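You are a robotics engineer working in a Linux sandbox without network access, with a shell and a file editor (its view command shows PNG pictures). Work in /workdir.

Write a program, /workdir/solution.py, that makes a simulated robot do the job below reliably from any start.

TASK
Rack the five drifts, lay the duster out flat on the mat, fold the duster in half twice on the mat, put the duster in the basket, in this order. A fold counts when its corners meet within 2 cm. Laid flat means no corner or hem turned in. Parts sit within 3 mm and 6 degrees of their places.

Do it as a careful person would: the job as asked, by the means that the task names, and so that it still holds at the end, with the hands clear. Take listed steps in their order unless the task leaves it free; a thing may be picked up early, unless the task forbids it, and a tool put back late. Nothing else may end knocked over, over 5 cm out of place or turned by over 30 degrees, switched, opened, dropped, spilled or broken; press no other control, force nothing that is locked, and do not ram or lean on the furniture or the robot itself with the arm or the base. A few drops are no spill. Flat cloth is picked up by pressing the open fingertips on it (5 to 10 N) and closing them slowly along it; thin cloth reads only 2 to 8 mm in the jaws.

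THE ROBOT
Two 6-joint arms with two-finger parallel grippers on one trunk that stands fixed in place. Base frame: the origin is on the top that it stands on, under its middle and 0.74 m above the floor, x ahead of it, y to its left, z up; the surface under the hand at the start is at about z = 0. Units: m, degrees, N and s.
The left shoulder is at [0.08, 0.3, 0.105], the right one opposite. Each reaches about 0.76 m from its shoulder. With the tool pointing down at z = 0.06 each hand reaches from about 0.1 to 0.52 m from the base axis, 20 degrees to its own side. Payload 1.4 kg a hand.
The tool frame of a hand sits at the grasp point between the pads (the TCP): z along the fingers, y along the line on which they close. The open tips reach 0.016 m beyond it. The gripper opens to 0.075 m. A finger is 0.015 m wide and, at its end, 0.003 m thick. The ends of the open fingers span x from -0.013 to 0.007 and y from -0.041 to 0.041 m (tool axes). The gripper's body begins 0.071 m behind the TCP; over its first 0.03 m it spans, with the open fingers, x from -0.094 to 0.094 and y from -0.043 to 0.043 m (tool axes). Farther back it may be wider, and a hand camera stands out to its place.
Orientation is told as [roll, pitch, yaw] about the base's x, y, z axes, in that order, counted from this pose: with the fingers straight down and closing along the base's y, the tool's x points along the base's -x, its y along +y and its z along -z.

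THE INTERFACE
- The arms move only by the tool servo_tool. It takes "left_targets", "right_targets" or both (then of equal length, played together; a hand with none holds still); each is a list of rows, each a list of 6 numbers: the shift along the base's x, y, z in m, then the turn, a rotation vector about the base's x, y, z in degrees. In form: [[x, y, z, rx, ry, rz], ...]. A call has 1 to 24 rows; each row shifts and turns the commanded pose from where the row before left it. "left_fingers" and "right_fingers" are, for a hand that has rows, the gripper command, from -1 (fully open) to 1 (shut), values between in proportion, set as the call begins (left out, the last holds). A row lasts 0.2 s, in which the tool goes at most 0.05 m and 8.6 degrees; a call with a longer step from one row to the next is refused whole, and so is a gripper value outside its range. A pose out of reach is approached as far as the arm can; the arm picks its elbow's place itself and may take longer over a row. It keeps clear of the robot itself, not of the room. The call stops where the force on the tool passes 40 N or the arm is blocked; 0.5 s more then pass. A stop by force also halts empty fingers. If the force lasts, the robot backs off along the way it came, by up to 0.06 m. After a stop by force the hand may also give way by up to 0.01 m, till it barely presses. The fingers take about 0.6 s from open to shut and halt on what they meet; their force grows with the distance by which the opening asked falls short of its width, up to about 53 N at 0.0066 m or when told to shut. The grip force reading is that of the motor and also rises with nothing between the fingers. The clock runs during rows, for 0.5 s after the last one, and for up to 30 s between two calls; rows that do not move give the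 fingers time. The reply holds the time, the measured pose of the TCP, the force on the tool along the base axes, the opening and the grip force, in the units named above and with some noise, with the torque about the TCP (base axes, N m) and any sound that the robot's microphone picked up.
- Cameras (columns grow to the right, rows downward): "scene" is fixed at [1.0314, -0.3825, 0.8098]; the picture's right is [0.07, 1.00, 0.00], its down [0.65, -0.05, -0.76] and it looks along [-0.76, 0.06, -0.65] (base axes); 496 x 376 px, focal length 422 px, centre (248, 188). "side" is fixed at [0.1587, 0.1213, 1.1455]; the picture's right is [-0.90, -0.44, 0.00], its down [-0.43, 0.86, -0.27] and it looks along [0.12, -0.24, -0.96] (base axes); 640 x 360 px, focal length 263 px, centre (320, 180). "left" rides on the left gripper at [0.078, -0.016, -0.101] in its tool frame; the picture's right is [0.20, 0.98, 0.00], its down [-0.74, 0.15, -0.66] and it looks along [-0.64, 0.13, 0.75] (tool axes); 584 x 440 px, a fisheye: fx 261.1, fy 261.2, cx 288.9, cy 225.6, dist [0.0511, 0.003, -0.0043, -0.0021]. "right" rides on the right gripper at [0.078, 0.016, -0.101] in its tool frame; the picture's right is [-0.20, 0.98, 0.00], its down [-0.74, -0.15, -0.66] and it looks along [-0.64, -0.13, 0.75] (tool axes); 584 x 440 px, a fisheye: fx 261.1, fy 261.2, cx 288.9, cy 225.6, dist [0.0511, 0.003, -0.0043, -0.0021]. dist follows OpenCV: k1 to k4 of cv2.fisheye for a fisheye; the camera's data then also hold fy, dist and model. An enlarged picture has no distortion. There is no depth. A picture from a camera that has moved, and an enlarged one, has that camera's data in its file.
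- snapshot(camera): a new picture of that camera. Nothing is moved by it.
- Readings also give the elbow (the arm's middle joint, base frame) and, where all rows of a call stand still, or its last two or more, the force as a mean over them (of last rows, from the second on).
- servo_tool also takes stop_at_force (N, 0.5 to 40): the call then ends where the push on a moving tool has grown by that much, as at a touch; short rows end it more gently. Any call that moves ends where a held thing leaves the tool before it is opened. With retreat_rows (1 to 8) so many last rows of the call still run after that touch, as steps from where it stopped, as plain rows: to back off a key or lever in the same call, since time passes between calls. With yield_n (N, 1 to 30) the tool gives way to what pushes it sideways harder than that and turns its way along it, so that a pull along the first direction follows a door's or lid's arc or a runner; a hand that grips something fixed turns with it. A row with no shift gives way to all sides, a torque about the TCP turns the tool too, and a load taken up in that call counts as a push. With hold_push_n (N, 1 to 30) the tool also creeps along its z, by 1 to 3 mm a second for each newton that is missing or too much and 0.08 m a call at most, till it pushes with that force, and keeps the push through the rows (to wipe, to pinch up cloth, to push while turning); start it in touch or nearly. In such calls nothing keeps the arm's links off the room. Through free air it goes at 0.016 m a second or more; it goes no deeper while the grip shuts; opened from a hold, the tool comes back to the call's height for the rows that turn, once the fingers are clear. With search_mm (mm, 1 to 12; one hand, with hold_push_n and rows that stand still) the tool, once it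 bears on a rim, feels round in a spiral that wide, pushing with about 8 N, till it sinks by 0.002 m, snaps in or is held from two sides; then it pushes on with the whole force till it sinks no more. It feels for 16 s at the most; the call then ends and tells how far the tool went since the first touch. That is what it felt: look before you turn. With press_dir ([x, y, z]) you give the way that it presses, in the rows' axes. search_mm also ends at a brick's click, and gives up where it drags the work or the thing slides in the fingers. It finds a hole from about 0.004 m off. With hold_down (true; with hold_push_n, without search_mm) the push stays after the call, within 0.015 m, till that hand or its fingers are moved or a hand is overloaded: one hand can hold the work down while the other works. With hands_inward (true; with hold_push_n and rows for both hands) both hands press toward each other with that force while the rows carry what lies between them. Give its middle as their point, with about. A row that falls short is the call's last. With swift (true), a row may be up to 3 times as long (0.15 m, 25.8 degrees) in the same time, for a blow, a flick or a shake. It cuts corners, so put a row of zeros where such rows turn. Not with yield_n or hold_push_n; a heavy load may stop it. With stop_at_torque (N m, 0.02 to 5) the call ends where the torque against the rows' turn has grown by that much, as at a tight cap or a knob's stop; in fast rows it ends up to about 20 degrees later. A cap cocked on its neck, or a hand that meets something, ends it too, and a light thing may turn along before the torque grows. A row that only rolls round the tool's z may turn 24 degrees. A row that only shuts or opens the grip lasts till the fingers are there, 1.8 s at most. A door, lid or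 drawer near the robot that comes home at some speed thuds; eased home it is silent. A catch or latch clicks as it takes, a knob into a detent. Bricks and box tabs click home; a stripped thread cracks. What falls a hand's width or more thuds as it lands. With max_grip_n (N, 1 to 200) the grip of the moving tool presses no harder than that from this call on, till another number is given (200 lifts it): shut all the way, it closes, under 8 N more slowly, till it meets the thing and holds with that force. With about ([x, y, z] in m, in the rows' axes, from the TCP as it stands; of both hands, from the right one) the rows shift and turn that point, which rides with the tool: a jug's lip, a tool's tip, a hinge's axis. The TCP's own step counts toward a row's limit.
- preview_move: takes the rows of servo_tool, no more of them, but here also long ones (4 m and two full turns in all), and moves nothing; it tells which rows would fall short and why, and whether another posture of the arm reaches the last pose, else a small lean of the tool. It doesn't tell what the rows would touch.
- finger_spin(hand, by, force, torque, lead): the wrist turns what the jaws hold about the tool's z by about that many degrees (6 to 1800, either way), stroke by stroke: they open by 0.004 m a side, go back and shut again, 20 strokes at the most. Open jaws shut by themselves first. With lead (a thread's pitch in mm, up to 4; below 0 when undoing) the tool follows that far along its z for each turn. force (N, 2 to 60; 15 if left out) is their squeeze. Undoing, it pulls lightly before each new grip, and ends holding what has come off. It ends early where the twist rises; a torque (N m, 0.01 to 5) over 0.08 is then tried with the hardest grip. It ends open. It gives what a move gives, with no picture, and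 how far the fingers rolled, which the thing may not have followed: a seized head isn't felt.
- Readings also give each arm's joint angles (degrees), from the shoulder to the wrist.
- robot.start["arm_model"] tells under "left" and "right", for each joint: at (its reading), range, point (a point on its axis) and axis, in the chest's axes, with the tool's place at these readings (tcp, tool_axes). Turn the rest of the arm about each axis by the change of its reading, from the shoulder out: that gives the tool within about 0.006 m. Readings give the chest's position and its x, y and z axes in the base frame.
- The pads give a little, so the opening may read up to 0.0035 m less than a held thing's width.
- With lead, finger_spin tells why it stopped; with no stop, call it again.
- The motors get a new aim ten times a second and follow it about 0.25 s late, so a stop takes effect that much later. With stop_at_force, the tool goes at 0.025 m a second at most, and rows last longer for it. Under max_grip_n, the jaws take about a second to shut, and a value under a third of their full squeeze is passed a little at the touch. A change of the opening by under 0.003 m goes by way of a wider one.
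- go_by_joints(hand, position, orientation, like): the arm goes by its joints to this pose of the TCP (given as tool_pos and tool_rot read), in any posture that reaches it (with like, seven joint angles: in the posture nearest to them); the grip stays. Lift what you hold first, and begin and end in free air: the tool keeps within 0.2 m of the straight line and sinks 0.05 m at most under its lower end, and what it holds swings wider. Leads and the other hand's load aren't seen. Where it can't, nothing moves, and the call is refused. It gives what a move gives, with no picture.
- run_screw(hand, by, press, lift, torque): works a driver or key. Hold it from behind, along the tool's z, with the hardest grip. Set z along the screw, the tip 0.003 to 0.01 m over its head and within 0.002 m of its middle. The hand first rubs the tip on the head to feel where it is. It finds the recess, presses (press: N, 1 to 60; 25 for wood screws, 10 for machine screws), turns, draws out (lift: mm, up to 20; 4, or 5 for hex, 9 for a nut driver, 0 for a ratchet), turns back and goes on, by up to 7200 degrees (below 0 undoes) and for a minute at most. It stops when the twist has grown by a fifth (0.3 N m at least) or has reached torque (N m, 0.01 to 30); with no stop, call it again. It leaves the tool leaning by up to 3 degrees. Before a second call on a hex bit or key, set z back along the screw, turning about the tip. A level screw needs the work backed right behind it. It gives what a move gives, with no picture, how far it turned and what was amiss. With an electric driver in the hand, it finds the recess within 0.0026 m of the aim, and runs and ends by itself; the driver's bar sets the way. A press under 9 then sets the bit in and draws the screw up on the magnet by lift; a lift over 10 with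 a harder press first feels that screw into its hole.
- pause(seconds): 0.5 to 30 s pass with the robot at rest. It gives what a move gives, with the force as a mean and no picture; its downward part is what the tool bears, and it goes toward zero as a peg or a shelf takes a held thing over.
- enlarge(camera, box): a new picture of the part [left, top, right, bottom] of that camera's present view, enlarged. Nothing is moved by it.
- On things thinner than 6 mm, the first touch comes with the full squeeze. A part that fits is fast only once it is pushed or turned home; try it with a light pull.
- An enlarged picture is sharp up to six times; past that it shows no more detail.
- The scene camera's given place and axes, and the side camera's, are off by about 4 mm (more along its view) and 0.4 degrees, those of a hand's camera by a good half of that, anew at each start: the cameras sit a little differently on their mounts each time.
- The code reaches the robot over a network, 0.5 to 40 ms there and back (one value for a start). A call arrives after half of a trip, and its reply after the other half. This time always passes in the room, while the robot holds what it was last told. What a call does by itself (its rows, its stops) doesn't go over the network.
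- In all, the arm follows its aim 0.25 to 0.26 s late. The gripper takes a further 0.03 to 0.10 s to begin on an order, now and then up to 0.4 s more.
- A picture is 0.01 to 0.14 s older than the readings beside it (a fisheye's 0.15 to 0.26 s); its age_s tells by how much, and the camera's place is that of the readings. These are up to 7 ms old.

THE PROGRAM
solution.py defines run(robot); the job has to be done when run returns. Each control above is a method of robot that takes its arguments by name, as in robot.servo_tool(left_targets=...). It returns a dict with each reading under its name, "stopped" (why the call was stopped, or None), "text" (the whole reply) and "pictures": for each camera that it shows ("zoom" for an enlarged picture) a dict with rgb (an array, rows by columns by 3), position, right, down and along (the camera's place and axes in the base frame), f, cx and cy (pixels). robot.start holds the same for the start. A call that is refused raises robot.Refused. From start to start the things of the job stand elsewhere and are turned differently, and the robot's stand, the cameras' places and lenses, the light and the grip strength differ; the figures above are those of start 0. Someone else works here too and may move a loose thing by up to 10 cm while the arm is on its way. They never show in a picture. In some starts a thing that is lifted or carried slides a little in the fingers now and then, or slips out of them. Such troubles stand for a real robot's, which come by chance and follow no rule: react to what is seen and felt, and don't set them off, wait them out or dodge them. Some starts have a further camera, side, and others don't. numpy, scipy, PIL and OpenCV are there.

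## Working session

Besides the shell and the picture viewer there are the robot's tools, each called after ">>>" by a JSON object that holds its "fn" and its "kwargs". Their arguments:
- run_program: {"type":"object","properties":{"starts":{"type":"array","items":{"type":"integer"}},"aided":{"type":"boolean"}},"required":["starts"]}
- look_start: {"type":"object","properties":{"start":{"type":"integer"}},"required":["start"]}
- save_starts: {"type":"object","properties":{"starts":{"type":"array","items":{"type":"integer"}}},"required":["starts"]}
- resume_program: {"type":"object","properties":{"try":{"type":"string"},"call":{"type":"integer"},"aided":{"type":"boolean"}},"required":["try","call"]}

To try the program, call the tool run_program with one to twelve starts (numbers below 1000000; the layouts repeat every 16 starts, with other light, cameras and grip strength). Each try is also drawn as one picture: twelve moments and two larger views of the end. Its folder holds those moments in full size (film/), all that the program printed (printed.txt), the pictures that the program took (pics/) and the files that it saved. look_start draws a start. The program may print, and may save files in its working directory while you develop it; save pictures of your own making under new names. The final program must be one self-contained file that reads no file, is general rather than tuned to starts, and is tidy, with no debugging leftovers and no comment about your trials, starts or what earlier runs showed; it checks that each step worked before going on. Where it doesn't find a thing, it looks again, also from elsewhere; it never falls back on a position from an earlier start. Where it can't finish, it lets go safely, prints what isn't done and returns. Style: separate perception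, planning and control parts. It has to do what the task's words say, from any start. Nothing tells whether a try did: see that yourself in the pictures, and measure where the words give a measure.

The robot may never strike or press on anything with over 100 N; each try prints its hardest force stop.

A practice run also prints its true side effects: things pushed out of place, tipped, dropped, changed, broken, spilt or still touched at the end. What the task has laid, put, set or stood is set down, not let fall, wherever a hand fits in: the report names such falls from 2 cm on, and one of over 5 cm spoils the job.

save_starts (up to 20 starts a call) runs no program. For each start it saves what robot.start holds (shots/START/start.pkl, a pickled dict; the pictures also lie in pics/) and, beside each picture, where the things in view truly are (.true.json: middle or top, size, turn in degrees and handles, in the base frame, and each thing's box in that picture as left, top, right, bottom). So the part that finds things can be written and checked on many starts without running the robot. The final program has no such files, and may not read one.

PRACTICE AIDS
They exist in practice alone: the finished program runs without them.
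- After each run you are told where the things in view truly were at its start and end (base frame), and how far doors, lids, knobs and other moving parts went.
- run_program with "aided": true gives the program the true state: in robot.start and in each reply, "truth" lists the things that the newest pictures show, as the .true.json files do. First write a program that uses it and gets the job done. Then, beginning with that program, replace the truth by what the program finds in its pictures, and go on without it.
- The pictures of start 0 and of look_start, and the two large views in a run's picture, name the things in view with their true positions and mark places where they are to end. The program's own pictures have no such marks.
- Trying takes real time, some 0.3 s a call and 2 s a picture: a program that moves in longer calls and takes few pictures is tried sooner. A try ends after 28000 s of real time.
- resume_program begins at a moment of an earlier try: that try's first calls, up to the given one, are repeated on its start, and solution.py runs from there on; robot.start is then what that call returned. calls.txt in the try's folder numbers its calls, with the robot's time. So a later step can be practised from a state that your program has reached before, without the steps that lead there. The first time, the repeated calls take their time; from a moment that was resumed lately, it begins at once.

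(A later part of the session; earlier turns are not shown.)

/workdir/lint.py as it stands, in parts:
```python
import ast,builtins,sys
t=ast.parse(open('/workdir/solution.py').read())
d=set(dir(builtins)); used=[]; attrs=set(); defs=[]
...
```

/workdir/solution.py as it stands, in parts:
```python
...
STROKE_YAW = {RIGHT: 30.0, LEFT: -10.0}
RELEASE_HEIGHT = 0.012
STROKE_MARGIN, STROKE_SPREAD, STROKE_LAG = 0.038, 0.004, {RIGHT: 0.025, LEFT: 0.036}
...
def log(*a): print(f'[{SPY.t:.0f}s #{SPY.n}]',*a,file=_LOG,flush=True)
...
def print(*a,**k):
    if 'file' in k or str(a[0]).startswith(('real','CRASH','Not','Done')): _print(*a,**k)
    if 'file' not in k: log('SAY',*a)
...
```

```bash
cd /workdir; ./rs 177
```

```text
== runs/177_start205
#85 The red drift: it would not go into its tube.
#141 The purple drift: it would not go into its tube.
tip tip diagonal edge 
#359 it is not where it was.
diagonal edge hem back 
#472 flat 0321 B-A [315,3,0] D-C [-315,0,-2] z [4,4,6,4] max 443
fold STOP 
#510 half 3 0321 B-A [15,-7,-2] D-C [0,6,-3] z [6,4,8,5] max 321
#521 laid [6. 4.] B [15,-6,0] C [10,3,7] D [25,-26,3] D-C [15,-29,-4] max 36
#532 laid [0. 7.] B [14,-7,-1] C [4,7,6] D [20,-23,4] D-C [16,-30,-2] max 34
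#545 mat gap 34 sb 3 B [14,-6,0] C [5,5,6] D [22,-22,4] D-C [17,-28,-2] max 33
#557  nudge m [0.0, 23.8] dir 112 0/-4.4/8 2/-4.7/8 8/-5.5/4 12/-6.0/4
#562 mat gap 26 sb -0 B [15,-8,0] C [7,3,2] D [21,-18,6] D-C [14,-21,4] max 28
#574  nudge m [1.1, 14.8] dir 113 0/-4.5/9 2/-4.9/8 8/-5.8/2 12/-6.0/5
#579 mat gap 27 sb 0 B [17,-10,0] C [7,-1,1] D [23,-21,6] D-C [16,-20,5] max 32
#591  nudge m [0.7, 16.1] dir 112 0/-4.7/8 1/-5.4/10 9/-5.5/2 14/-5.6/4
#596 mat gap 32 sb -0 B [18,-10,0] C [5,3,1] D [23,-20,6] D-C [18,-23,5] max 31
#596 its corners do not meet.
tip diagonal STOP 
#637 the move was cut short.
tip 
#664 Not done: folding the duster and putting it in the basket (time).
== runs/177_start206
#101 The orange drift: the fingers missed it.
tip tip tip diagonal edge 
#318 too little of it lies on the table.
tip diagonal edge back back back STOP STOP STOP STOP 
#494 flat 2301 B-A [314,22,-7] D-C [-299,-2,-4] z [11,4,7,3] max 444
fold 
#522 half 4 2301 B-A [16,-9,0] D-C [-15,20,-10] z [4,4,16,6] max 323
#533 laid [5. 2.] B [16,-8,0] C [24,-7,9] D [24,-45,0] D-C [0,-38,-9] max 51
#547 mat gap 47 sb 18 B [18,-5,0] C [24,-4,7] D [33,-41,0] D-C [9,-37,-7] max 53
#547 its corners do not meet.
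tip tip tip 
#612 Not done: folding the duster and putting it in the basket (time).
== runs/177_start207
#11 The orange drift: the fingers missed it.
tip tip tip diagonal edge hem back 
#349 flat 0123 B-A [314,-13,-1] D-C [-316,18,3] z [4,3,1,4] max 446
fold 
#395 half 7 0123 B-A [6,-5,1] D-C [0,4,-2] z [8,9,6,4] max 319
#406 laid [ 2. -3.] B [4,-4,2] C [-2,-3,3] D [16,-18,-4] D-C [18,-15,-7] max 25
#419 mat gap 26 sb 16 B [4,-4,2] C [-2,-3,2] D [21,-16,-4] D-C [22,-13,-6] max 26
#429  nudge m [0.0, 10.9] dir 114 0/-4.1/8 2/-4.1/6 7/-3.9/4 12/-3.8/4
#434 mat gap 2 sb 9 B [5,-4,0] C [-3,-1,1] D [11,-5,-1] D-C [14,-3,-2] max 15
#450 scooped 0.0038 B [6,-6,2] C [0,-7,3] D [18,-16,-3] D-C [17,-9,-6] max 24
#463 basket gap 21 sb -0 B [2,-10,0] C [1,-11,1] D [10,-17,-3] D-C [9,-6,-4] max 20
#476  nudge m [0.2, 11.1] dir 111 0/-3.6/9 0/-3.6/7 1/-3.7/4 3/-3.9/5
#481 basket gap 13 sb -0 B [1,-9,-1] C [1,-10,0] D [7,-9,-1] D-C [6,0,-1] max 12
#485 Done: the drifts are racked and the folded duster lies in the basket.
== runs/177_start208
STOP 
#35 The orange drift: it did not get to the rack.
tip tip tip tip tip diagonal edge 
#288 too little of it lies on the table.
tip diagonal edge back back hem back hem back STOP hem 
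#575 Not done: folding the duster and putting it in the basket (time).
== runs/177_start209
tip tip diagonal tip diagonal edge back 
#303 flat 0321 B-A [314,18,-2] D-C [-317,-3,5] z [7,5,1,6] max 443
fold 
#344 half 1 0321 B-A [-5,-1,2] D-C [-3,13,-2] z [4,6,17,15] max 315
#344 a corner is tucked in.
hem 
#373 too little of it lies on the table.
tip STOP 
#406 the move was cut short.
STOP tip STOP 
#463 the move was cut short.
tip diagonal edge hem back 
#588 Not done: folding the duster and putting it in the basket (time).
== runs/177_start210
#104 The green drift: it is not where it was.
tip tip diagonal edge back 
#298 flat 0123 B-A [314,4,0] D-C [-317,5,2] z [4,4,4,6] max 446
fold 
#337 half 5 0123 B-A [2,-7,-2] D-C [3,5,0] z [9,7,4,4] max 321
#348 laid [3. 6.] B [2,-6,0] C [-3,7,9] D [10,-18,9] D-C [13,-24,0] max 28
#362 mat gap 29 sb 8 B [2,-6,0] C [-4,7,7] D [10,-16,7] D-C [14,-23,0] max 27
#373  nudge m [2.7, 16.6] dir 113 0/-3.7/7 2/-3.6/7 8/-3.6/4 12/-4.0/5
#378 mat gap 19 sb 0 B [2,-5,1] C [-6,11,1] D [3,-3,8] D-C [9,-14,7] max 18
#378 its corners do not meet.
tip tip tip diagonal edge back 
#527 flat 0321 B-A [316,5,3] D-C [-313,0,10] z [7,10,4,14] max 445
fold 
#584 half 4 0321 B-A [3,-1,6] D-C [0,-4,-5] z [4,10,9,4] max 316
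#595 laid [ 0. -9.] B [1,0,5] C [-4,2,7] D [7,-29,15] D-C [11,-31,8] max 34
#605 laid [0. 4.] B [1,0,4] C [-5,6,6] D [5,-18,14] D-C [10,-24,8] max 27
#619 mat gap 28 sb 7 B [1,0,4] C [-4,6,6] D [7,-18,15] D-C [11,-23,9] max 27
#629  nudge m [2.5, 19.3] dir 114 0/-4.3/6 2/-4.3/6 9/-3.7/4 16/-3.9/6
#634 mat gap 18 sb 1 B [1,-1,3] C [-6,9,5] D [1,-10,16] D-C [7,-19,11] max 23
#646  nudge m [2.3, 12.4] dir 112 0/-4.5/8 2/-4.7/8 5/-5.2/4 10/-5.4/4
#651 mat gap 14 sb 2 B [1,-2,3] C [-6,7,6] D [2,-11,16] D-C [8,-18,10] max 22
#668 scooped 0.005 B [6,-2,3] C [2,7,7] D [7,-14,15] D-C [6,-21,8] max 23
#680 basket gap 17 sb -10 B [0,0,3] C [0,2,5] D [2,-18,15] D-C [2,-20,10] max 24
#691  nudge m [0.2, 16.0] dir 104 0/-2.4/6 1/-2.3/6 3/-2.1/5 4/-2.2/5
#696 basket gap 23 sb -2 B [-1,1,5] C [1,2,7] D [9,-15,16] D-C [8,-17,9] max 24
#709  nudge m [2.8, 10.8] dir 112 0/-3.2/9 0/-3.2/8 3/-3.5/4 6/-3.7/2
#714 basket gap 24 sb 3 B [0,0,2] C [0,4,5] D [11,-16,18] D-C [11,-20,13] max 26
#714 its corners do not meet.
#714 Not done: folding the duster and putting it in the basket (time).
== runs/177_start211
STOP 
#36 The green drift: it did not get to the rack.
#96 The red drift: it would not go into its tube.
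tip tip tip diagonal edge back back 
#423 flat 2103 B-A [312,-11,9] D-C [-316,15,-3] z [4,13,7,4] max 447
fold 
#446 half 3 2103 B-A [-3,-7,7] D-C [-2,5,-4] z [12,19,8,4] max 320
#458 laid [ 5. 31.] B [-1,-5,5] C [-21,54,-4] D [-2,-18,6] D-C [19,-72,10] max 75
#468 laid [ 2. 31.] B [-1,-5,4] C [-22,48,-6] D [-7,-18,3] D-C [15,-66,9] max 68
#479 laid [-10.  31.] B [-1,-5,4] C [-21,46,-7] D [-9,-29,0] D-C [11,-75,7] max 76
#492 mat gap inf sb -78 B [-1,-4,3] C [-14,48,-6] D [-13,-28,1] D-C [1,-76,7] max 76
#492 its corners do not meet.
tip tip diagonal edge hem 
#617 Not done: folding the duster and putting it in the basket (time).
== runs/177_start212
tip tip diagonal edge back 
#295 flat 2103 B-A [317,-8,-5] D-C [-316,8,12] z [8,3,4,16] max 448
fold 
#320 half 7 2103 B-A [19,-11,0] D-C [2,6,-4] z [4,4,8,4] max 324
#330 laid [2. 4.] B [19,-11,0] C [15,-3,9] D [25,-33,16] D-C [10,-30,7] max 44
#343 mat gap 34 sb 12 B [20,-8,0] C [15,-1,5] D [28,-29,14] D-C [13,-29,9] max 43
#353  nudge m [0.0, 25.9] dir 114 0/-4.4/6 2/-4.3/6 8/-4.3/7 13/-4.8/6
#358 mat gap 28 sb 11 B [20,-9,0] C [15,0,0] D [26,-25,14] D-C [11,-25,14] max 39
#370  nudge m [0.0, 21.3] dir 113 0/-4.8/8 1/-5.9/8 13/-5.5/1 16/-6.2/3
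#375 mat gap 33 sb 11 B [20,-12,0] C [12,2,0] D [28,-25,14] D-C [16,-28,14] max 40
#387  nudge m [0.0, 23.3] dir 113 0/-4.6/8 1/-4.5/6 8/-4.9/5 14/-5.2/3
#392 mat gap 27 sb 7 B [19,-11,0] C [10,5,0] D [22,-18,14] D-C [12,-22,14] max 32
#392 its corners do not meet.
tip tip tip diagonal edge back 
#549 flat 0321 B-A [312,-3,-3] D-C [-316,12,0] z [10,7,4,4] max 442
fold 
#573 half 5 0321 B-A [-2,-11,4] D-C [1,2,-2] z [4,8,12,10] max 319
#583 laid [ 1. -1.] B [0,-8,2] C [2,1,10] D [11,-24,0] D-C [9,-25,-10] max 28
#596 mat gap 30 sb 8 B [4,-7,0] C [3,1,5] D [16,-23,0] D-C [13,-24,-5] max 28
STOP 
#607  nudge m [0.8, 18.9] dir 113 0/-4.4/7 1/-4.7/8 12/-4.8/1 16/-4.9/4
#612 mat gap 22 sb 5 B [3,-7,0] C [0,6,9] D [10,-10,1] D-C [10,-16,-8] max 21
#624  nudge m [0.7, 12.0] dir 112 0/-4.6/8 2/-4.8/8 5/-5.3/6 9/-5.7/5
#629 mat gap 21 sb 5 B [4,-7,0] C [1,5,7] D [11,-11,0] D-C [10,-16,-7] max 20
#641  nudge m [1.7, 12.4] dir 113 0/-4.9/8 2/-4.9/7 8/-5.0/4 12/-5.3/5
#646 mat gap 24 sb 5 B [4,-8,0] C [2,5,8] D [12,-12,0] D-C [10,-17,-8] max 22
#646 its corners do not meet.
#646 Not done: folding the duster and putting it in the basket (time).
== runs/177_start213
tip tip tip diagonal edge back 
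#317 flat 2301 B-A [311,17,9] D-C [-317,-11,3] z [6,15,2,5] max 445
fold 
#349 half 2 2301 B-A [-2,-3,11] D-C [-13,19,0] z [4,15,4,4] max 320
#358 laid [ 2. -1.] B [0,-3,5] C [-1,1,6] D [-5,-28,20] D-C [-4,-29,14] max 35
#371 mat gap 33 sb 11 B [0,-3,5] C [-1,1,6] D [-3,-28,20] D-C [-2,-29,14] max 35
#382  nudge m [0.0, 17.5] dir 113 0/-4.4/8 2/-4.4/7 13/-4.1/2 17/-4.1/4
#387 mat gap 30 sb 11 B [0,-3,4] C [-3,3,3] D [-4,-24,19] D-C [-1,-27,16] max 32
#399  nudge m [0.0, 15.2] dir 113 0/-4.6/6 2/-4.9/9 8/-5.4/4 14/-5.2/4
#404 mat gap 34 sb 11 B [1,-5,4] C [-3,3,3] D [-4,-24,19] D-C [-1,-27,16] max 32
#416  nudge m [0.0, 16.8] dir 112 0/-4.7/7 1/-5.0/8 7/-5.4/4 12/-5.8/4
#421 mat gap 32 sb 10 B [1,-5,3] C [-3,3,2] D [-4,-25,19] D-C [0,-28,17] max 33
#421 its corners do not meet.
tip diagonal edge 
#492 the fingers missed it.
tip tip tip tip tip 
#602 Not done: folding the duster and putting it in the basket (time).
== runs/177_start214
tip tip tip diagonal edge back 
#290 flat 2103 B-A [315,11,0] D-C [-317,-6,-3] z [4,4,4,1] max 447
fold 
#319 half 1 2103 B-A [4,-3,-1] D-C [-1,7,-1] z [9,8,5,4] max 320
#330 laid [ 5. 10.] B [3,-4,1] C [-13,-3,4] D [13,-14,6] D-C [26,-11,2] max 28
#341 laid [-4.  8.] B [4,-3,1] C [-16,5,0] D [0,-17,6] D-C [16,-22,6] max 28
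#352 laid [ 2. -1.] B [3,-3,1] C [-13,-30,4] D [10,-20,4] D-C [23,10,0] max 33
#366 mat gap 24 sb 12 B [3,-3,1] C [-11,-32,3] D [14,-20,3] D-C [25,12,0] max 34
#378  nudge m [0.0, 17.8] dir 112 0/-4.6/8 1/-5.2/6 10/-5.0/2 15/-4.9/3
#383 mat gap 20 sb 13 B [3,-2,1] C [-11,-34,3] D [15,-15,4] D-C [27,19,1] max 36
#395  nudge m [0.0, 13.5] dir 112 0/-4.3/8 3/-4.3/6 7/-4.2/6 12/-4.3/6
#400 mat gap 21 sb 14 B [3,-3,1] C [-10,-35,3] D [17,-16,3] D-C [27,19,0] max 37
#413  nudge m [0.0, 13.4] dir 113 0/-4.3/10 2/-4.3/7 7/-4.4/4 15/-4.3/3
#418 mat gap 22 sb 15 B [3,-2,1] C [-11,-35,3] D [18,-12,0] D-C [29,23,-3] max 37
#418 its corners do not meet.
tip tip tip diagonal edge back hem back 
#606 Not done: folding the duster and putting it in the basket (time).
== runs/177_start215
#89 The orange drift: the fingers missed it.
tip tip diagonal edge back 
#293 flat 0123 B-A [314,14,8] D-C [-311,-6,11] z [5,13,1,12] max 444
fold 
#330 half 10 0123 B-A [0,-15,12] D-C [11,36,0] z [4,16,4,4] max 322
#330 the first fold is not true.
hem back STOP 
#412 flat 0123 B-A [314,16,7] D-C [-314,-14,6] z [4,11,4,10] max 444
fold 
#440 half 3 0123 B-A [1,-4,7] D-C [0,1,-6] z [7,14,10,4] max 317
#451 laid [-7. 14.] B [0,-3,4] C [-6,16,1] D [2,-7,13] D-C [8,-23,12] max 27
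#461 laid [5. 4.] B [-1,-2,4] C [3,5,7] D [11,-16,15] D-C [8,-21,8] max 25
#476 mat gap 23 sb 11 B [0,-2,2] C [4,5,4] D [13,-15,12] D-C [9,-20,8] max 24
#487  nudge m [2.1, 10.7] dir 113 0/-4.4/8 1/-4.5/8 11/-4.4/2 15/-4.4/3
#492 mat gap 22 sb 9 B [0,-2,2] C [1,7,4] D [10,-13,12] D-C [10,-20,8] max 23
#504  nudge m [2.1, 11.3] dir 113 0/-4.1/6 1/-4.3/8 5/-4.8/8 10/-5.2/6
#509 mat gap 20 sb 9 B [0,-2,2] C [2,7,4] D [11,-12,12] D-C [9,-19,8] max 22
#521  nudge m [2.2, 11.8] dir 113 0/-4.7/8 2/-5.4/10 11/-5.4/2 14/-5.4/4
#526 mat gap 18 sb 9 B [0,-2,1] C [2,7,3] D [10,-11,12] D-C [9,-18,9] max 22
#526 its corners do not meet.
tip diagonal tip diagonal 
#615 Not done: folding the duster and putting it in the basket (time).
== runs/177_start216
#32 The orange drift: it is not where it was.
tip tip diagonal edge hem back 
#291 flat 2103 B-A [315,-2,-1] D-C [-314,2,-7] z [6,5,11,4] max 446
fold 
#319 half 4 2103 B-A [16,-12,5] D-C [3,10,-3] z [4,9,13,10] max 327
#331 laid [ 2. 20.] B [14,-8,0] C [6,13,0] D [18,-19,0] D-C [13,-32,0] max 34
#342 laid [-7. 20.] B [14,-9,0] C [2,12,0] D [12,-17,4] D-C [11,-29,4] max 31
#354 laid [ 0. 10.] B [14,-9,0] C [11,2,0] D [19,-30,4] D-C [8,-32,4] max 35
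#367 mat gap 31 sb 8 B [15,-8,0] C [12,3,0] D [22,-27,4] D-C [10,-29,4] max 35
#378  nudge m [0.0, 28.9] dir 111 0/-4.0/6 3/-4.0/6 9/-3.8/5 16/-3.5/6
#383 mat gap 19 sb 2 B [14,-10,0] C [11,4,0] D [13,-10,3] D-C [2,-14,3] max 17
#395  nudge m [0.0, 15.2] dir 110 0/-4.7/8 1/-5.8/9 8/-5.8/4 12/-6.0/4
#400 mat gap 24 sb 4 B [13,-9,0] C [9,5,0] D [14,-11,3] D-C [5,-16,3] max 18
#412  nudge m [0.0, 16.7] dir 112 0/-4.9/7 2/-5.0/8 7/-5.6/4 13/-6.0/3
#417 mat gap 24 sb 5 B [13,-12,0] C [10,4,0] D [16,-13,2] D-C [6,-17,2] max 21
#417 its corners do not meet.
tip diagonal STOP 
#457 the move was cut short.
tip 
#469 the way was blocked.
diagonal STOP 
#488 the move was cut short.
tip diagonal edge back 
#593 flat 2103 B-A [314,0,-9] D-C [-316,17,-4] z [10,1,8,4] max 446
fold 
#630 half 3 2103 B-A [3,1,7] D-C [0,-3,-2] z [4,11,16,14] max 316
#641 laid [ 2. -1.] B [3,2,1] C [-15,4,2] D [7,-13,3] D-C [22,-17,1] max 28
#654 mat gap 31 sb 9 B [3,2,1] C [-10,5,3] D [10,-12,2] D-C [20,-18,-1] max 27
#664  nudge m [0.0, 17.6] dir 113 0/-4.2/7 3/-4.2/7 10/-3.7/4 15/-4.4/5
#669 mat gap 28 sb 8 B [3,2,2] C [-8,5,2] D [9,-11,1] D-C [17,-17,-1] max 24
#681  nudge m [0.0, 16.4] dir 113 0/-4.6/8 1/-5.4/9 8/-5.5/2 16/-5.6/2
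#686 mat gap 30 sb 8 B [2,4,1] C [-13,7,2] D [9,-10,1] D-C [21,-18,-1] max 28
#698  nudge m [0.0, 17.1] dir 112 0/-4.5/7 1/-5.0/7 10/-5.1/2 14/-5.6/4
#703 mat gap 29 sb 8 B [2,4,1] C [-12,8,3] D [10,-10,1] D-C [21,-19,-2] max 28
#703 its corners do not meet.
#703 Not done: folding the duster and putting it in the basket (time).
```

```bash
cd /workdir; cat > /tmp/reg.py <<'E'
import re,glob,numpy as np
V=lambda s:np.array(eval(s))
rows=[]
for f in sorted(glob.glob('runs/1[4-7]*_start*/log.txt')):
    run=f.split('/')[1]; half=None
    src=open(f.replace('log.txt','solution.py')).read()
    lead=re.search(r'FOLD_LEAD.*?= (.*?})',src); course=re.search(r'"fold": \[(.*?)\],\n',src,re.S)
    for l in open(f):
        m=re.search(r'REL half (\S+)? ?\d{4} A (\S+) B-A (\S+) D-C (\S+)',l)
        if m: half=(V(m[3]),V(m[4])); first=True
        m=re.search(r'REL laid .* B (\S+) C (\S+) D (\S+) D-C (\S+)',l)
        if m and half and first:
            first=False; rows.append([*half[0][:2],*half[1][:2],*V(m[1])[:2],*V(m[4])[:2]])
            print(run,lead and lead[1][-16:],course and [p[1] for p in eval('['+course[1].replace('RELEASE_HEIGHT','0')+']')],'half BA',half[0][:2],'DC',half[1][:2],'laid B',m[1],'C',m[2],'DC',m[4])
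R=np.array(rows,float); R=R[(R[:,7]>-45)&(R[:,7]<5)]
for name,X in (('BAy',R[:,[1]]),('DCy',R[:,[3]]),('all',R[:,:4])):
    X=np.c_[X,np.ones(len(R))]
    for k in (6,7):
        c=np.linalg.lstsq(X,R[:,k],rcond=None)[0]; print(name,k,c.round(2),(X@c-R[:,k]).std().round(1),R[:,k].std().round(1),len(R))
E
python3 /tmp/reg.py
```

```text
155_start167 5, LEFT: -0.001} [0.0, 0.0, 0.0, 0.0, 0.0, 0.0] half BA [ 4 -3] DC [-2  5] laid B [-10,10,0] C [5,-11,0] DC [9,-21,2]
155_start168 5, LEFT: -0.001} [0.0, 0.0, 0.0, 0.0, 0.0, 0.0] half BA [-2 -2] DC [-2 -2] laid B [-18,10,0] C [-1,-2,6] DC [14,-21,1]
155_start169 5, LEFT: -0.001} [0.0, 0.0, 0.0, 0.0, 0.0, 0.0] half BA [2 0] DC [0 0] laid B [-3,5,1] C [-1,-14,2] DC [15,0,4]
155_start170 5, LEFT: -0.001} [0.0, 0.0, 0.0, 0.0, 0.0, 0.0] half BA [ 0 -3] DC [2 2] laid B [-8,6,2] C [-4,4,6] DC [12,-13,-5]
155_start171 5, LEFT: -0.001} [0.0, 0.0, 0.0, 0.0, 0.0, 0.0] half BA [ 0 -2] DC [ 1 -3] laid B [-10,10,5] C [2,1,1] DC [11,-18,15]
155_start173 5, LEFT: -0.001} [0.0, 0.0, 0.0, 0.0, 0.0, 0.0] half BA [ 1 -4] DC [1 2] laid B [-9,7,1] C [-5,17,0] DC [15,-19,3]
155_start174 5, LEFT: -0.001} [0.0, 0.0, 0.0, 0.0, 0.0, 0.0] half BA [-1 -1] DC [0 0] laid B [-16,13,0] C [5,-7,1] DC [9,-15,-1]
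155_start176 5, LEFT: -0.001} [0.0, 0.0, 0.0, 0.0, 0.0, 0.0] half BA [0 1] DC [-1 -5] laid B [-7,8,6] C [0,-1,3] DC [13,-14,5]
155_start177 5, LEFT: -0.001} [0.0, 0.0, 0.0, 0.0, 0.0, 0.0] half BA [ 2 -2] DC [-1  1] laid B [-21,18,0] C [8,-5,1] DC [13,-18,6]
155_start178 5, LEFT: -0.001} [0.0, 0.0, 0.0, 0.0, 0.0, 0.0] half BA [ 2 -6] DC [-13  17] laid B [-7,7,0] C [5,-6,1] DC [2,-27,1]
158_start179 5, LEFT: -0.001} [0.0, 0.0, 0.0, 0.0, 0.0, 0.0] half BA [-12   4] DC [ 1 -6] laid B [-11,7,0] C [2,18,0] DC [6,-26,20]
158_start180 5, LEFT: -0.001} [0.0, 0.0, 0.0, 0.0, 0.0, 0.0] half BA [-10  -4] DC [ 1 -6] laid B [-14,-1,10] C [-1,8,6] DC [19,-28,1]
158_start181 5, LEFT: -0.001} [0.0, 0.0, 0.0, 0.0, 0.0, 0.0] half BA [-13  10] DC [ -1 -12] laid B [-13,11,1] C [-4,13,0] DC [17,-19,0]
158_start182 5, LEFT: -0.001} [0.0, 0.0, 0.0, 0.0, 0.0, 0.0] half BA [-17  12] DC [ -6 -18] laid B [-16,13,0] C [-3,12,0] DC [11,-14,2]
158_start183 5, LEFT: -0.001} [0.0, 0.0, 0.0, 0.0, 0.0, 0.0] half BA [ 3 -1] DC [0 1] laid B [3,-1,2] C [-22,-5,-1] DC [22,3,4]
158_start184 5, LEFT: -0.001} [0.0, 0.0, 0.0, 0.0, 0.0, 0.0] half BA [ 2 -8] DC [-1  2] laid B [2,-6,1] C [-2,8,2] DC [9,-20,-1]
158_start185 5, LEFT: -0.001} [0.0, 0.0, 0.0, 0.0, 0.0, 0.0] half BA [33 -7] DC [1 5] laid B [33,-7,0] C [31,2,2] DC [13,-31,-2]
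158_start186 5, LEFT: -0.001} [0.0, 0.0, 0.0, 0.0, 0.0, 0.0] half BA [-29  -4] DC [  1 -11] laid B [-27,5,5] C [-5,8,11] DC [7,-31,-17]
158_start187 5, LEFT: -0.001} [0.0, 0.0, 0.0, 0.0, 0.0, 0.0] half BA [-18  10] DC [  1 -10] laid B [-18,10,0] C [-1,20,2] DC [16,-32,0]
158_start188 5, LEFT: -0.001} [0.0, 0.0, 0.0, 0.0, 0.0, 0.0] half BA [-26  10] DC [-3 -2] laid B [-27,14,3] C [-13,16,17] DC [25,-51,-17]
158_start190 5, LEFT: -0.001} [0.0, 0.0, 0.0, 0.0, 0.0, 0.0] half BA [-10   7] DC [-4 -7] laid B [-11,8,1] C [0,-3,4] DC [7,-12,-4]
158_start191 5, LEFT: -0.001} [0.0, 0.0, 0.0, 0.0, 0.0, 0.0] half BA [ 1 -2] DC [1 0] laid B [1,-1,2] C [-4,5,1] DC [19,-24,1]
162_start193 5, LEFT: -0.001} [0.0, 0.0, 0.0, 0.0, 0.0, 0.0] half BA [ 2 -3] DC [1 3] laid B [2,-2,1] C [-2,8,5] DC [14,-26,5]
162_start193 5, LEFT: -0.001} [0.0, 0.0, 0.0, 0.0, 0.0, 0.0] half BA [ 1 -4] DC [4 2] laid B [0,-4,1] C [-9,7,3] DC [15,-28,2]
162_start194 5, LEFT: -0.001} [0.0, 0.0, 0.0, 0.0, 0.0, 0.0] half BA [ 1 -3] DC [3 2] laid B [2,-3,1] C [-7,12,2] DC [13,-25,-2]
162_start195 5, LEFT: -0.001} [0.0, 0.0, 0.0, 0.0, 0.0, 0.0] half BA [ -2 -13] DC [1 3] laid B [-2,-8,2] C [-1,16,3] DC [15,-26,-2]
162_start196 5, LEFT: -0.001} [0.0, 0.0, 0.0, 0.0, 0.0, 0.0] half BA [ 3 -8] DC [2 7] laid B [4,-7,1] C [-3,26,0] DC [15,-27,8]
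162_start198 5, LEFT: -0.001} [0.0, 0.0, 0.0, 0.0, 0.0, 0.0] half BA [ 5 -4] DC [-2  6] laid B [3,-3,1] C [-2,3,5] DC [11,-25,-6]
162_start200 5, LEFT: -0.001} [0.0, 0.0, 0.0, 0.0, 0.0, 0.0] half BA [34 -3] DC [0 5] laid B [31,-4,-10] C [28,8,-4] DC [11,-28,-4]
162_start201 5, LEFT: -0.001} [0.0, 0.0, 0.0, 0.0, 0.0, 0.0] half BA [1 0] DC [-1 -3] laid B [1,1,2] C [-2,10,1] DC [13,-23,-1]
162_start202 5, LEFT: -0.001} [0.0, 0.0, 0.0, 0.0, 0.0, 0.0] half BA [-9  4] DC [ 1 -7] laid B [-9,5,2] C [-13,24,0] DC [17,-35,0]
177_start205 5, LEFT: -0.001} [0.0, 0.0, 0.0, 0.0, 0.0, 0.0] half BA [15 -7] DC [0 6] laid B [15,-6,0] C [10,3,7] DC [15,-29,-4]
177_start206 5, LEFT: -0.001} [0.0, 0.0, 0.0, 0.0, 0.0, 0.0] half BA [16 -9] DC [-15  20] laid B [16,-8,0] C [24,-7,9] DC [0,-38,-9]
177_start207 5, LEFT: -0.001} [0.0, 0.0, 0.0, 0.0, 0.0, 0.0] half BA [ 6 -5] DC [0 4] laid B [4,-4,2] C [-2,-3,3] DC [18,-15,-7]
177_start210 5, LEFT: -0.001} [0.0, 0.0, 0.0, 0.0, 0.0, 0.0] half BA [ 2 -7] DC [3 5] laid B [2,-6,0] C [-3,7,9] DC [13,-24,0]
177_start210 5, LEFT: -0.001} [0.0, 0.0, 0.0, 0.0, 0.0, 0.0] half BA [ 3 -1] DC [ 0 -4] laid B [1,0,5] C [-4,2,7] DC [11,-31,8]
177_start211 5, LEFT: -0.001} [0.0, 0.0, 0.0, 0.0, 0.0, 0.0] half BA [-3 -7] DC [-2  5] laid B [-1,-5,5] C [-21,54,-4] DC [19,-72,10]
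177_start212 5, LEFT: -0.001} [0.0, 0.0, 0.0, 0.0, 0.0, 0.0] half BA [ 19 -11] DC [2 6] laid B [19,-11,0] C [15,-3,9] DC [10,-30,7]
177_start212 5, LEFT: -0.001} [0.0, 0.0, 0.0, 0.0, 0.0, 0.0] half BA [ -2 -11] DC [1 2] laid B [0,-8,2] C [2,1,10] DC [9,-25,-10]
177_start213 5, LEFT: -0.001} [0.0, 0.0, 0.0, 0.0, 0.0, 0.0] half BA [-2 -3] DC [-13  19] laid B [0,-3,5] C [-1,1,6] DC [-4,-29,14]
177_start214 5, LEFT: -0.001} [0.0, 0.0, 0.0, 0.0, 0.0, 0.0] half BA [ 4 -3] DC [-1  7] laid B [3,-4,1] C [-13,-3,4] DC [26,-11,2]
177_start215 5, LEFT: -0.001} [0.0, 0.0, 0.0, 0.0, 0.0, 0.0] half BA [ 1 -4] DC [0 1] laid B [0,-3,4] C [-6,16,1] DC [8,-23,12]
177_start216 5, LEFT: -0.001} [0.0, 0.0, 0.0, 0.0, 0.0, 0.0] half BA [ 16 -12] DC [ 3 10] laid B [14,-8,0] C [6,13,0] DC [13,-32,0]
177_start216 5, LEFT: -0.001} [0.0, 0.0, 0.0, 0.0, 0.0, 0.0] half BA [3 1] DC [ 0 -3] laid B [3,2,1] C [-15,4,2] DC [22,-17,1]
BAy 6 [ 0.14 12.85] 5.5 5.6 42
BAy 7 [  0.48 -21.29] 8.0 8.4 42
DCy 6 [-0.27 12.77] 5.2 5.6 42
DCy 7 [ -0.27 -22.25] 8.2 8.4 42
all 6 [ 0.07  0.32  0.94  0.05 13.89] 4.2 5.6 42
all 7 [  0.     0.64   0.38   0.14 -20.73] 7.9 8.4 42
```

```bash
cd /workdir; for r in 155_start170 158_start180 162_start194; do echo == $r; grep -A1 "^FOLD_LEAD" runs/$r/solution.py | head -1; sed -n '/    def fold(self/,/    def fold_again/p' runs/$r/solution.py | grep -v '^$' | tail -n +5;  sed -n '/    def release(self, hands/,/    def free_hands/p' runs/$r/solution.py | sed -n '1p;5,7p'; done; sed -n '/    def fold_again(self/,/for rise/p' runs/155_start170/solution.py; grep -n "STOP" runs/177_start206/log.txt runs/177_start209/log.txt runs/177_start208/log.txt runs/177_start216/log.txt runs/177_start205/log.txt| cut -c1-330; sed -n 1,60p dev.py
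```

```text
== 155_start170
FOLD_LEAD, FOLD_DEPTH, FOLD_OPENING = {RIGHT: -0.0035, LEFT: -0.001}, {RIGHT: 0.004, LEFT: 0.014}, 0.046
        self.pinch(move.grips, flat, on_line=True)
        self.carry(*move.stretches)
        self.release([LEFT])
        self.rig.withdraw({LEFT: lookout(LEFT, self.mat)})
        outline = self.outline()
        ends = open_corners(outline)
        need(ends and all(length(shift) < 0.012 for _, shift in ends), "the first fold is not true")
        need(outline.height_at(45) < TUCK_HEIGHT, "a corner is tucked in")
        upper, shift = ends[1]
        corner = Frame(upper.point + shift / 2, bearing(-upper.inward) - 45)
        self.ease(LEFT, *easing(corner, shift))
        self.rig.withdraw({LEFT: lookout(LEFT, self.mat)})
        return Frame(corner.to_base(LANDING_AIM), corner.yaw)
    def fold_again(self, corner):
    def release(self, hands, opening=0.05):
        rig.hold(poses, rows=2, opening={hand: min(opening, 0.016 / (abs(pose.axes[2, 1]) + 1e-3)) for hand, pose in poses.items()})
        back = {hand: pose.moved(0.01 * UP - 0.025 * pose.axes[:, 2]) for hand, pose in poses.items()}
        rig.line(back, shifted(back, 0.03 * UP), speed=2 * CREEP)
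== 158_start180
FOLD_LEAD, FOLD_DEPTH, FOLD_OPENING = {RIGHT: -0.0035, LEFT: -0.001}, {RIGHT: 0.004, LEFT: 0.014}, 0.046
        self.pinch(move.grips, flat, on_line=True)
        self.carry(*move.stretches)
        self.release([LEFT])
        outline, ends = self.open_ends()
        need(all(length(shift) < 0.012 for _, shift in ends), "the first fold is not true")
        need(outline.height_at(45) < TUCK_HEIGHT, "a corner is tucked in")
        upper, shift = ends[1]
        corner = Frame(upper.point + shift / 2, bearing(-upper.inward) - 45)
        for _ in range(3):
            spot, way = easing(corner, shift)
            if length(way) < 0.004:
                break
            self.ease(LEFT, spot, way)
            _, (_, (_, shift)) = self.open_ends()
        return corner
    def fold_again(self, corner):
    def release(self, hands, opening=0.05):
        rig.hold(poses, rows=2, opening={hand: min(opening, 0.016 / (abs(pose.axes[2, 1]) + 1e-3)) for hand, pose in poses.items()})
        back = {hand: pose.moved(0.01 * UP - 0.025 * pose.axes[:, 2]) for hand, pose in poses.items()}
        rig.line(back, shifted(back, 0.03 * UP), speed=2 * CREEP)
== 162_start194
FOLD_LEAD, FOLD_DEPTH, FOLD_OPENING = {RIGHT: -0.0035, LEFT: -0.001}, {RIGHT: 0.004, LEFT: 0.014}, 0.046
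        self.pinch(move.grips, flat, on_line=True)
        self.carry(*move.stretches)
        self.release([LEFT])
        self.rig.withdraw({LEFT: lookout(LEFT, self.mat)})
        outline = self.outline()
        need(layer_shift(outline) < 0.0075, "the first fold is not true")
        need(max(map(outline.height_at, (-45, 45))) < TUCK_HEIGHT, "a corner is tucked in")
        return open_corner(outline)
    def fold_again(self, corner):
    def release(self, hands, opening=0.05):
        rig.hold(poses, rows=2, opening={hand: min(opening, 0.016 / (abs(pose.axes[2, 1]) + 1e-3)) for hand, pose in poses.items()})
        back = {hand: pose.moved(0.01 * UP - 0.025 * pose.axes[:, 2]) for hand, pose in poses.items()}
        rig.line(back, shifted(back, 0.03 * UP), speed=2 * CREEP)
    def fold_again(self, corner):
        """Turns the right half over onto the left one, and lays it down anew until their corners meet. Returns where the pack lies."""
        self.history.append("second fold")
        correction = np.zeros(2)
        for rise in (TURNING_OVER, TURNING_BACK, TURNING_BACK):
runs/177_start206/log.txt:114:[658s #476]   STOPPED: stopped in row 7 (right hand): the force on the tool passed its limit at 41 N (the readings are from after the stop); the commanded pose is now the measured one
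runs/177_start206/log.txt:115:[663s #478]   STOPPED: stopped in row 5 (right hand): the force on the tool passed its limit at 42 N (the readings are from after the stop); the commanded pose is now the measured one
runs/177_start206/log.txt:116:[668s #480]   STOPPED: stopped in row 8 (right hand): the force on the tool passed its limit at 42 N (the readings are from after the stop); the commanded pose is now the measured one
runs/177_start206/log.txt:117:[673s #482]   STOPPED: stopped in row 7 (right hand): the force on the tool passed its limit at 42 N (the readings are from after the stop); the commanded pose is now the measured one
runs/177_start209/log.txt:111:[594s #406]   STOPPED: stopped in row 22 (right hand): the force on the tool passed its limit at 41 N (the readings are from after the stop); the commanded pose is now the measured one
runs/177_start209/log.txt:113:[596s #407]   STOPPED: stopped in row 11 (right hand): the force on the tool passed its limit at 47 N (the readings are from after the stop); the commanded pose is now the measured one
runs/177_start209/log.txt:143:[670s #463]   STOPPED: stopped in row 21 (right hand): the held thing left the tool; the commanded pose is now the measured one
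runs/177_start208/log.txt:7:[37s #35]   STOPPED: stopped in row 9 (right hand): the held thing left the tool; the commanded pose is now the measured one
runs/177_start208/log.txt:149:[803s #536]   STOPPED: stopped in row 7 (right hand): the arm was blocked; the commanded pose is now the measured one
runs/177_start216/log.txt:122:[646s #457]   STOPPED: stopped in row 13 (left hand): the arm was blocked (arm near the other arm); the commanded pose is now the measured one
runs/177_start216/log.txt:135:[689s #488]   STOPPED: stopped in row 1 (left hand): the arm was blocked (arm near the other arm); the commanded pose is now the measured one
runs/177_start205/log.txt:121:[619s #487]   STOPPED: stopped in row 4 (left hand): the held thing left the tool; the commanded pose is now the measured one
runs/177_start205/log.txt:166:[840s #637]   STOPPED: stopped in row 13 (left hand): the arm was blocked (arm near the other arm); the commanded pose is now the measured one
"""offline helpers"""
import glob,pickle,sys,json,time
for _f in sorted(glob.glob('/workdir/src/*.py')): exec(compile(open(_f).read(),_f,'exec'))
np.set_printoptions(suppress=True,linewidth=200,precision=4)
def shots(run):
    out=[]
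    with open(f'/workdir/runs/{run}/shots.pkl','rb') as f:
        while True:
            try: tag,cam,pic,st=pickle.load(f)
            except EOFError: break
            pic['rgb']=cv2.imdecode(pic['rgb'],1); out.append((tag,cam,pic,st))
    return out
def pose_of(st,h): return Pose(np.array(st[h+'_tool_pos']),Rotation.from_euler('xyz',st[h+'_tool_rot'],degrees=True).as_matrix()@FINGERS_DOWN)
def view_of(pic,st):
    v=View(pic)
    for h in HANDS: v.hide(arm_parts(h,pose_of(st,h),st[h+"_grip_width"],False))
    return v
def tile(ims,cols,out='/workdir/my/m.png',w=None,labels=None):
    ims=[np.ascontiguousarray(np.clip(i,0,255).astype(np.uint8)) for i in ims]
    ims=[np.dstack([i]*3) if i.ndim==2 else i for i in ims]
    if w: ims=[cv2.resize(i,(w,i.shape[0]*w//i.shape[1]),interpolation=cv2.INTER_AREA) for i in ims]
    if labels:
        for i,l in zip(ims,labels): cv2.putText(i,str(l),(2,11),0,0.4,(0,0,0),2); cv2.putText(i,str(l),(2,11),0,0.4,(255,255,255),1)
    H=max(i.shape[0] for i in ims);W=max(i.shape[1] for i in ims)
    ims=[np.pad(i,((0,H-i.shape[0]),(0,W-i.shape[1]),(0,0))) for i in ims]
    while len(ims)%cols: ims.append(ims[0]*0)
    cv2.imwrite(out,np.vstack([np.hstack(ims[i:i+cols]) for i in range(0,len(ims),cols)])[:,:,::-1])
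def true(st,name): return next(t for t in st['truth'] if t['name'].startswith(name))
def kept(run):
    out=[]
    with open(f'/workdir/runs/{run}/views.pkl','rb') as f:
        while True:
            try: tag,n,vs,truth,extra=pickle.load(f)
            except EOFError: break
            out.append((tag,n,vs,truth,extra))
    return out
def unpack(d):
    v=View.__new__(View); v.__dict__.update(d); v.rgb=cv2.imdecode(d['rgb'],1).astype(np.float32); v.clear=cv2.imdecode(d['clear'],0); return v
def top(v,chart,z=0.004):
    rgb,sh=v.look_up(at_height(chart.places(),z)); return rgb*(0.45+0.55*sh[...,None])
def states(run,which=(0,),w=230,tag_='state',cell=0.0015):
    ims=[];lab=[]
    for tag,n,vs,truth,ex in kept(run):
        if tag!=tag_: continue
        c=ex['mat']['centre']; ch=Chart(c-[0.17,0.27],c+[0.28,0.3],cell)
        for k in which:
            im=np.ascontiguousarray(top(unpack(vs[k]),ch))
            for i,p in enumerate(truth.get('duster',{}).get('own_corners',[])): cv2.putText(im,str(i),tuple((ch.pixel(p)+[-6,6]).astype(int).tolist()),0,0.6,(0,160,255),2)
            ims.append(im); lab.append(f'{run[9:]} #{n} {truth.get("duster",{}).get("lies_open","")}')
    return ims,lab
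def pic(path):
    d=json.load(open(path[:-4]+'.json')); d['rgb']=cv2.imread(path)[:,:,::-1]; return View(d)
NAMES=['red','purple','blue','green','orange']
def rack_of(ex): return Rack(Frame(**ex['rack']))
def true_drifts(tr,rack):
    r0=np.array(tr['mat']['top'][:2])+[-0.005,-0.335]
    return [(Drift(i,at_height(rack.frame.to_base(np.array(tr[n+' bearing drift']['centre'][:2])-r0),tr[n+' bearing drift']['centre'][2]),UP),tr[n+' bearing drift']['tilt']) for i,n in enumerate(NAMES)]
def raws(run,k=0,tag_='state'):
    R=[(unpack(vs[k]).rgb,f'{run[9:]} #{n} {tr.get("duster",{}).get("lies_open","")}') for tag,n,vs,tr,ex in kept(run) if tag==tag_ and len(vs)>k]
    return [r[0] for r in R],[r[1] for r in R]
```

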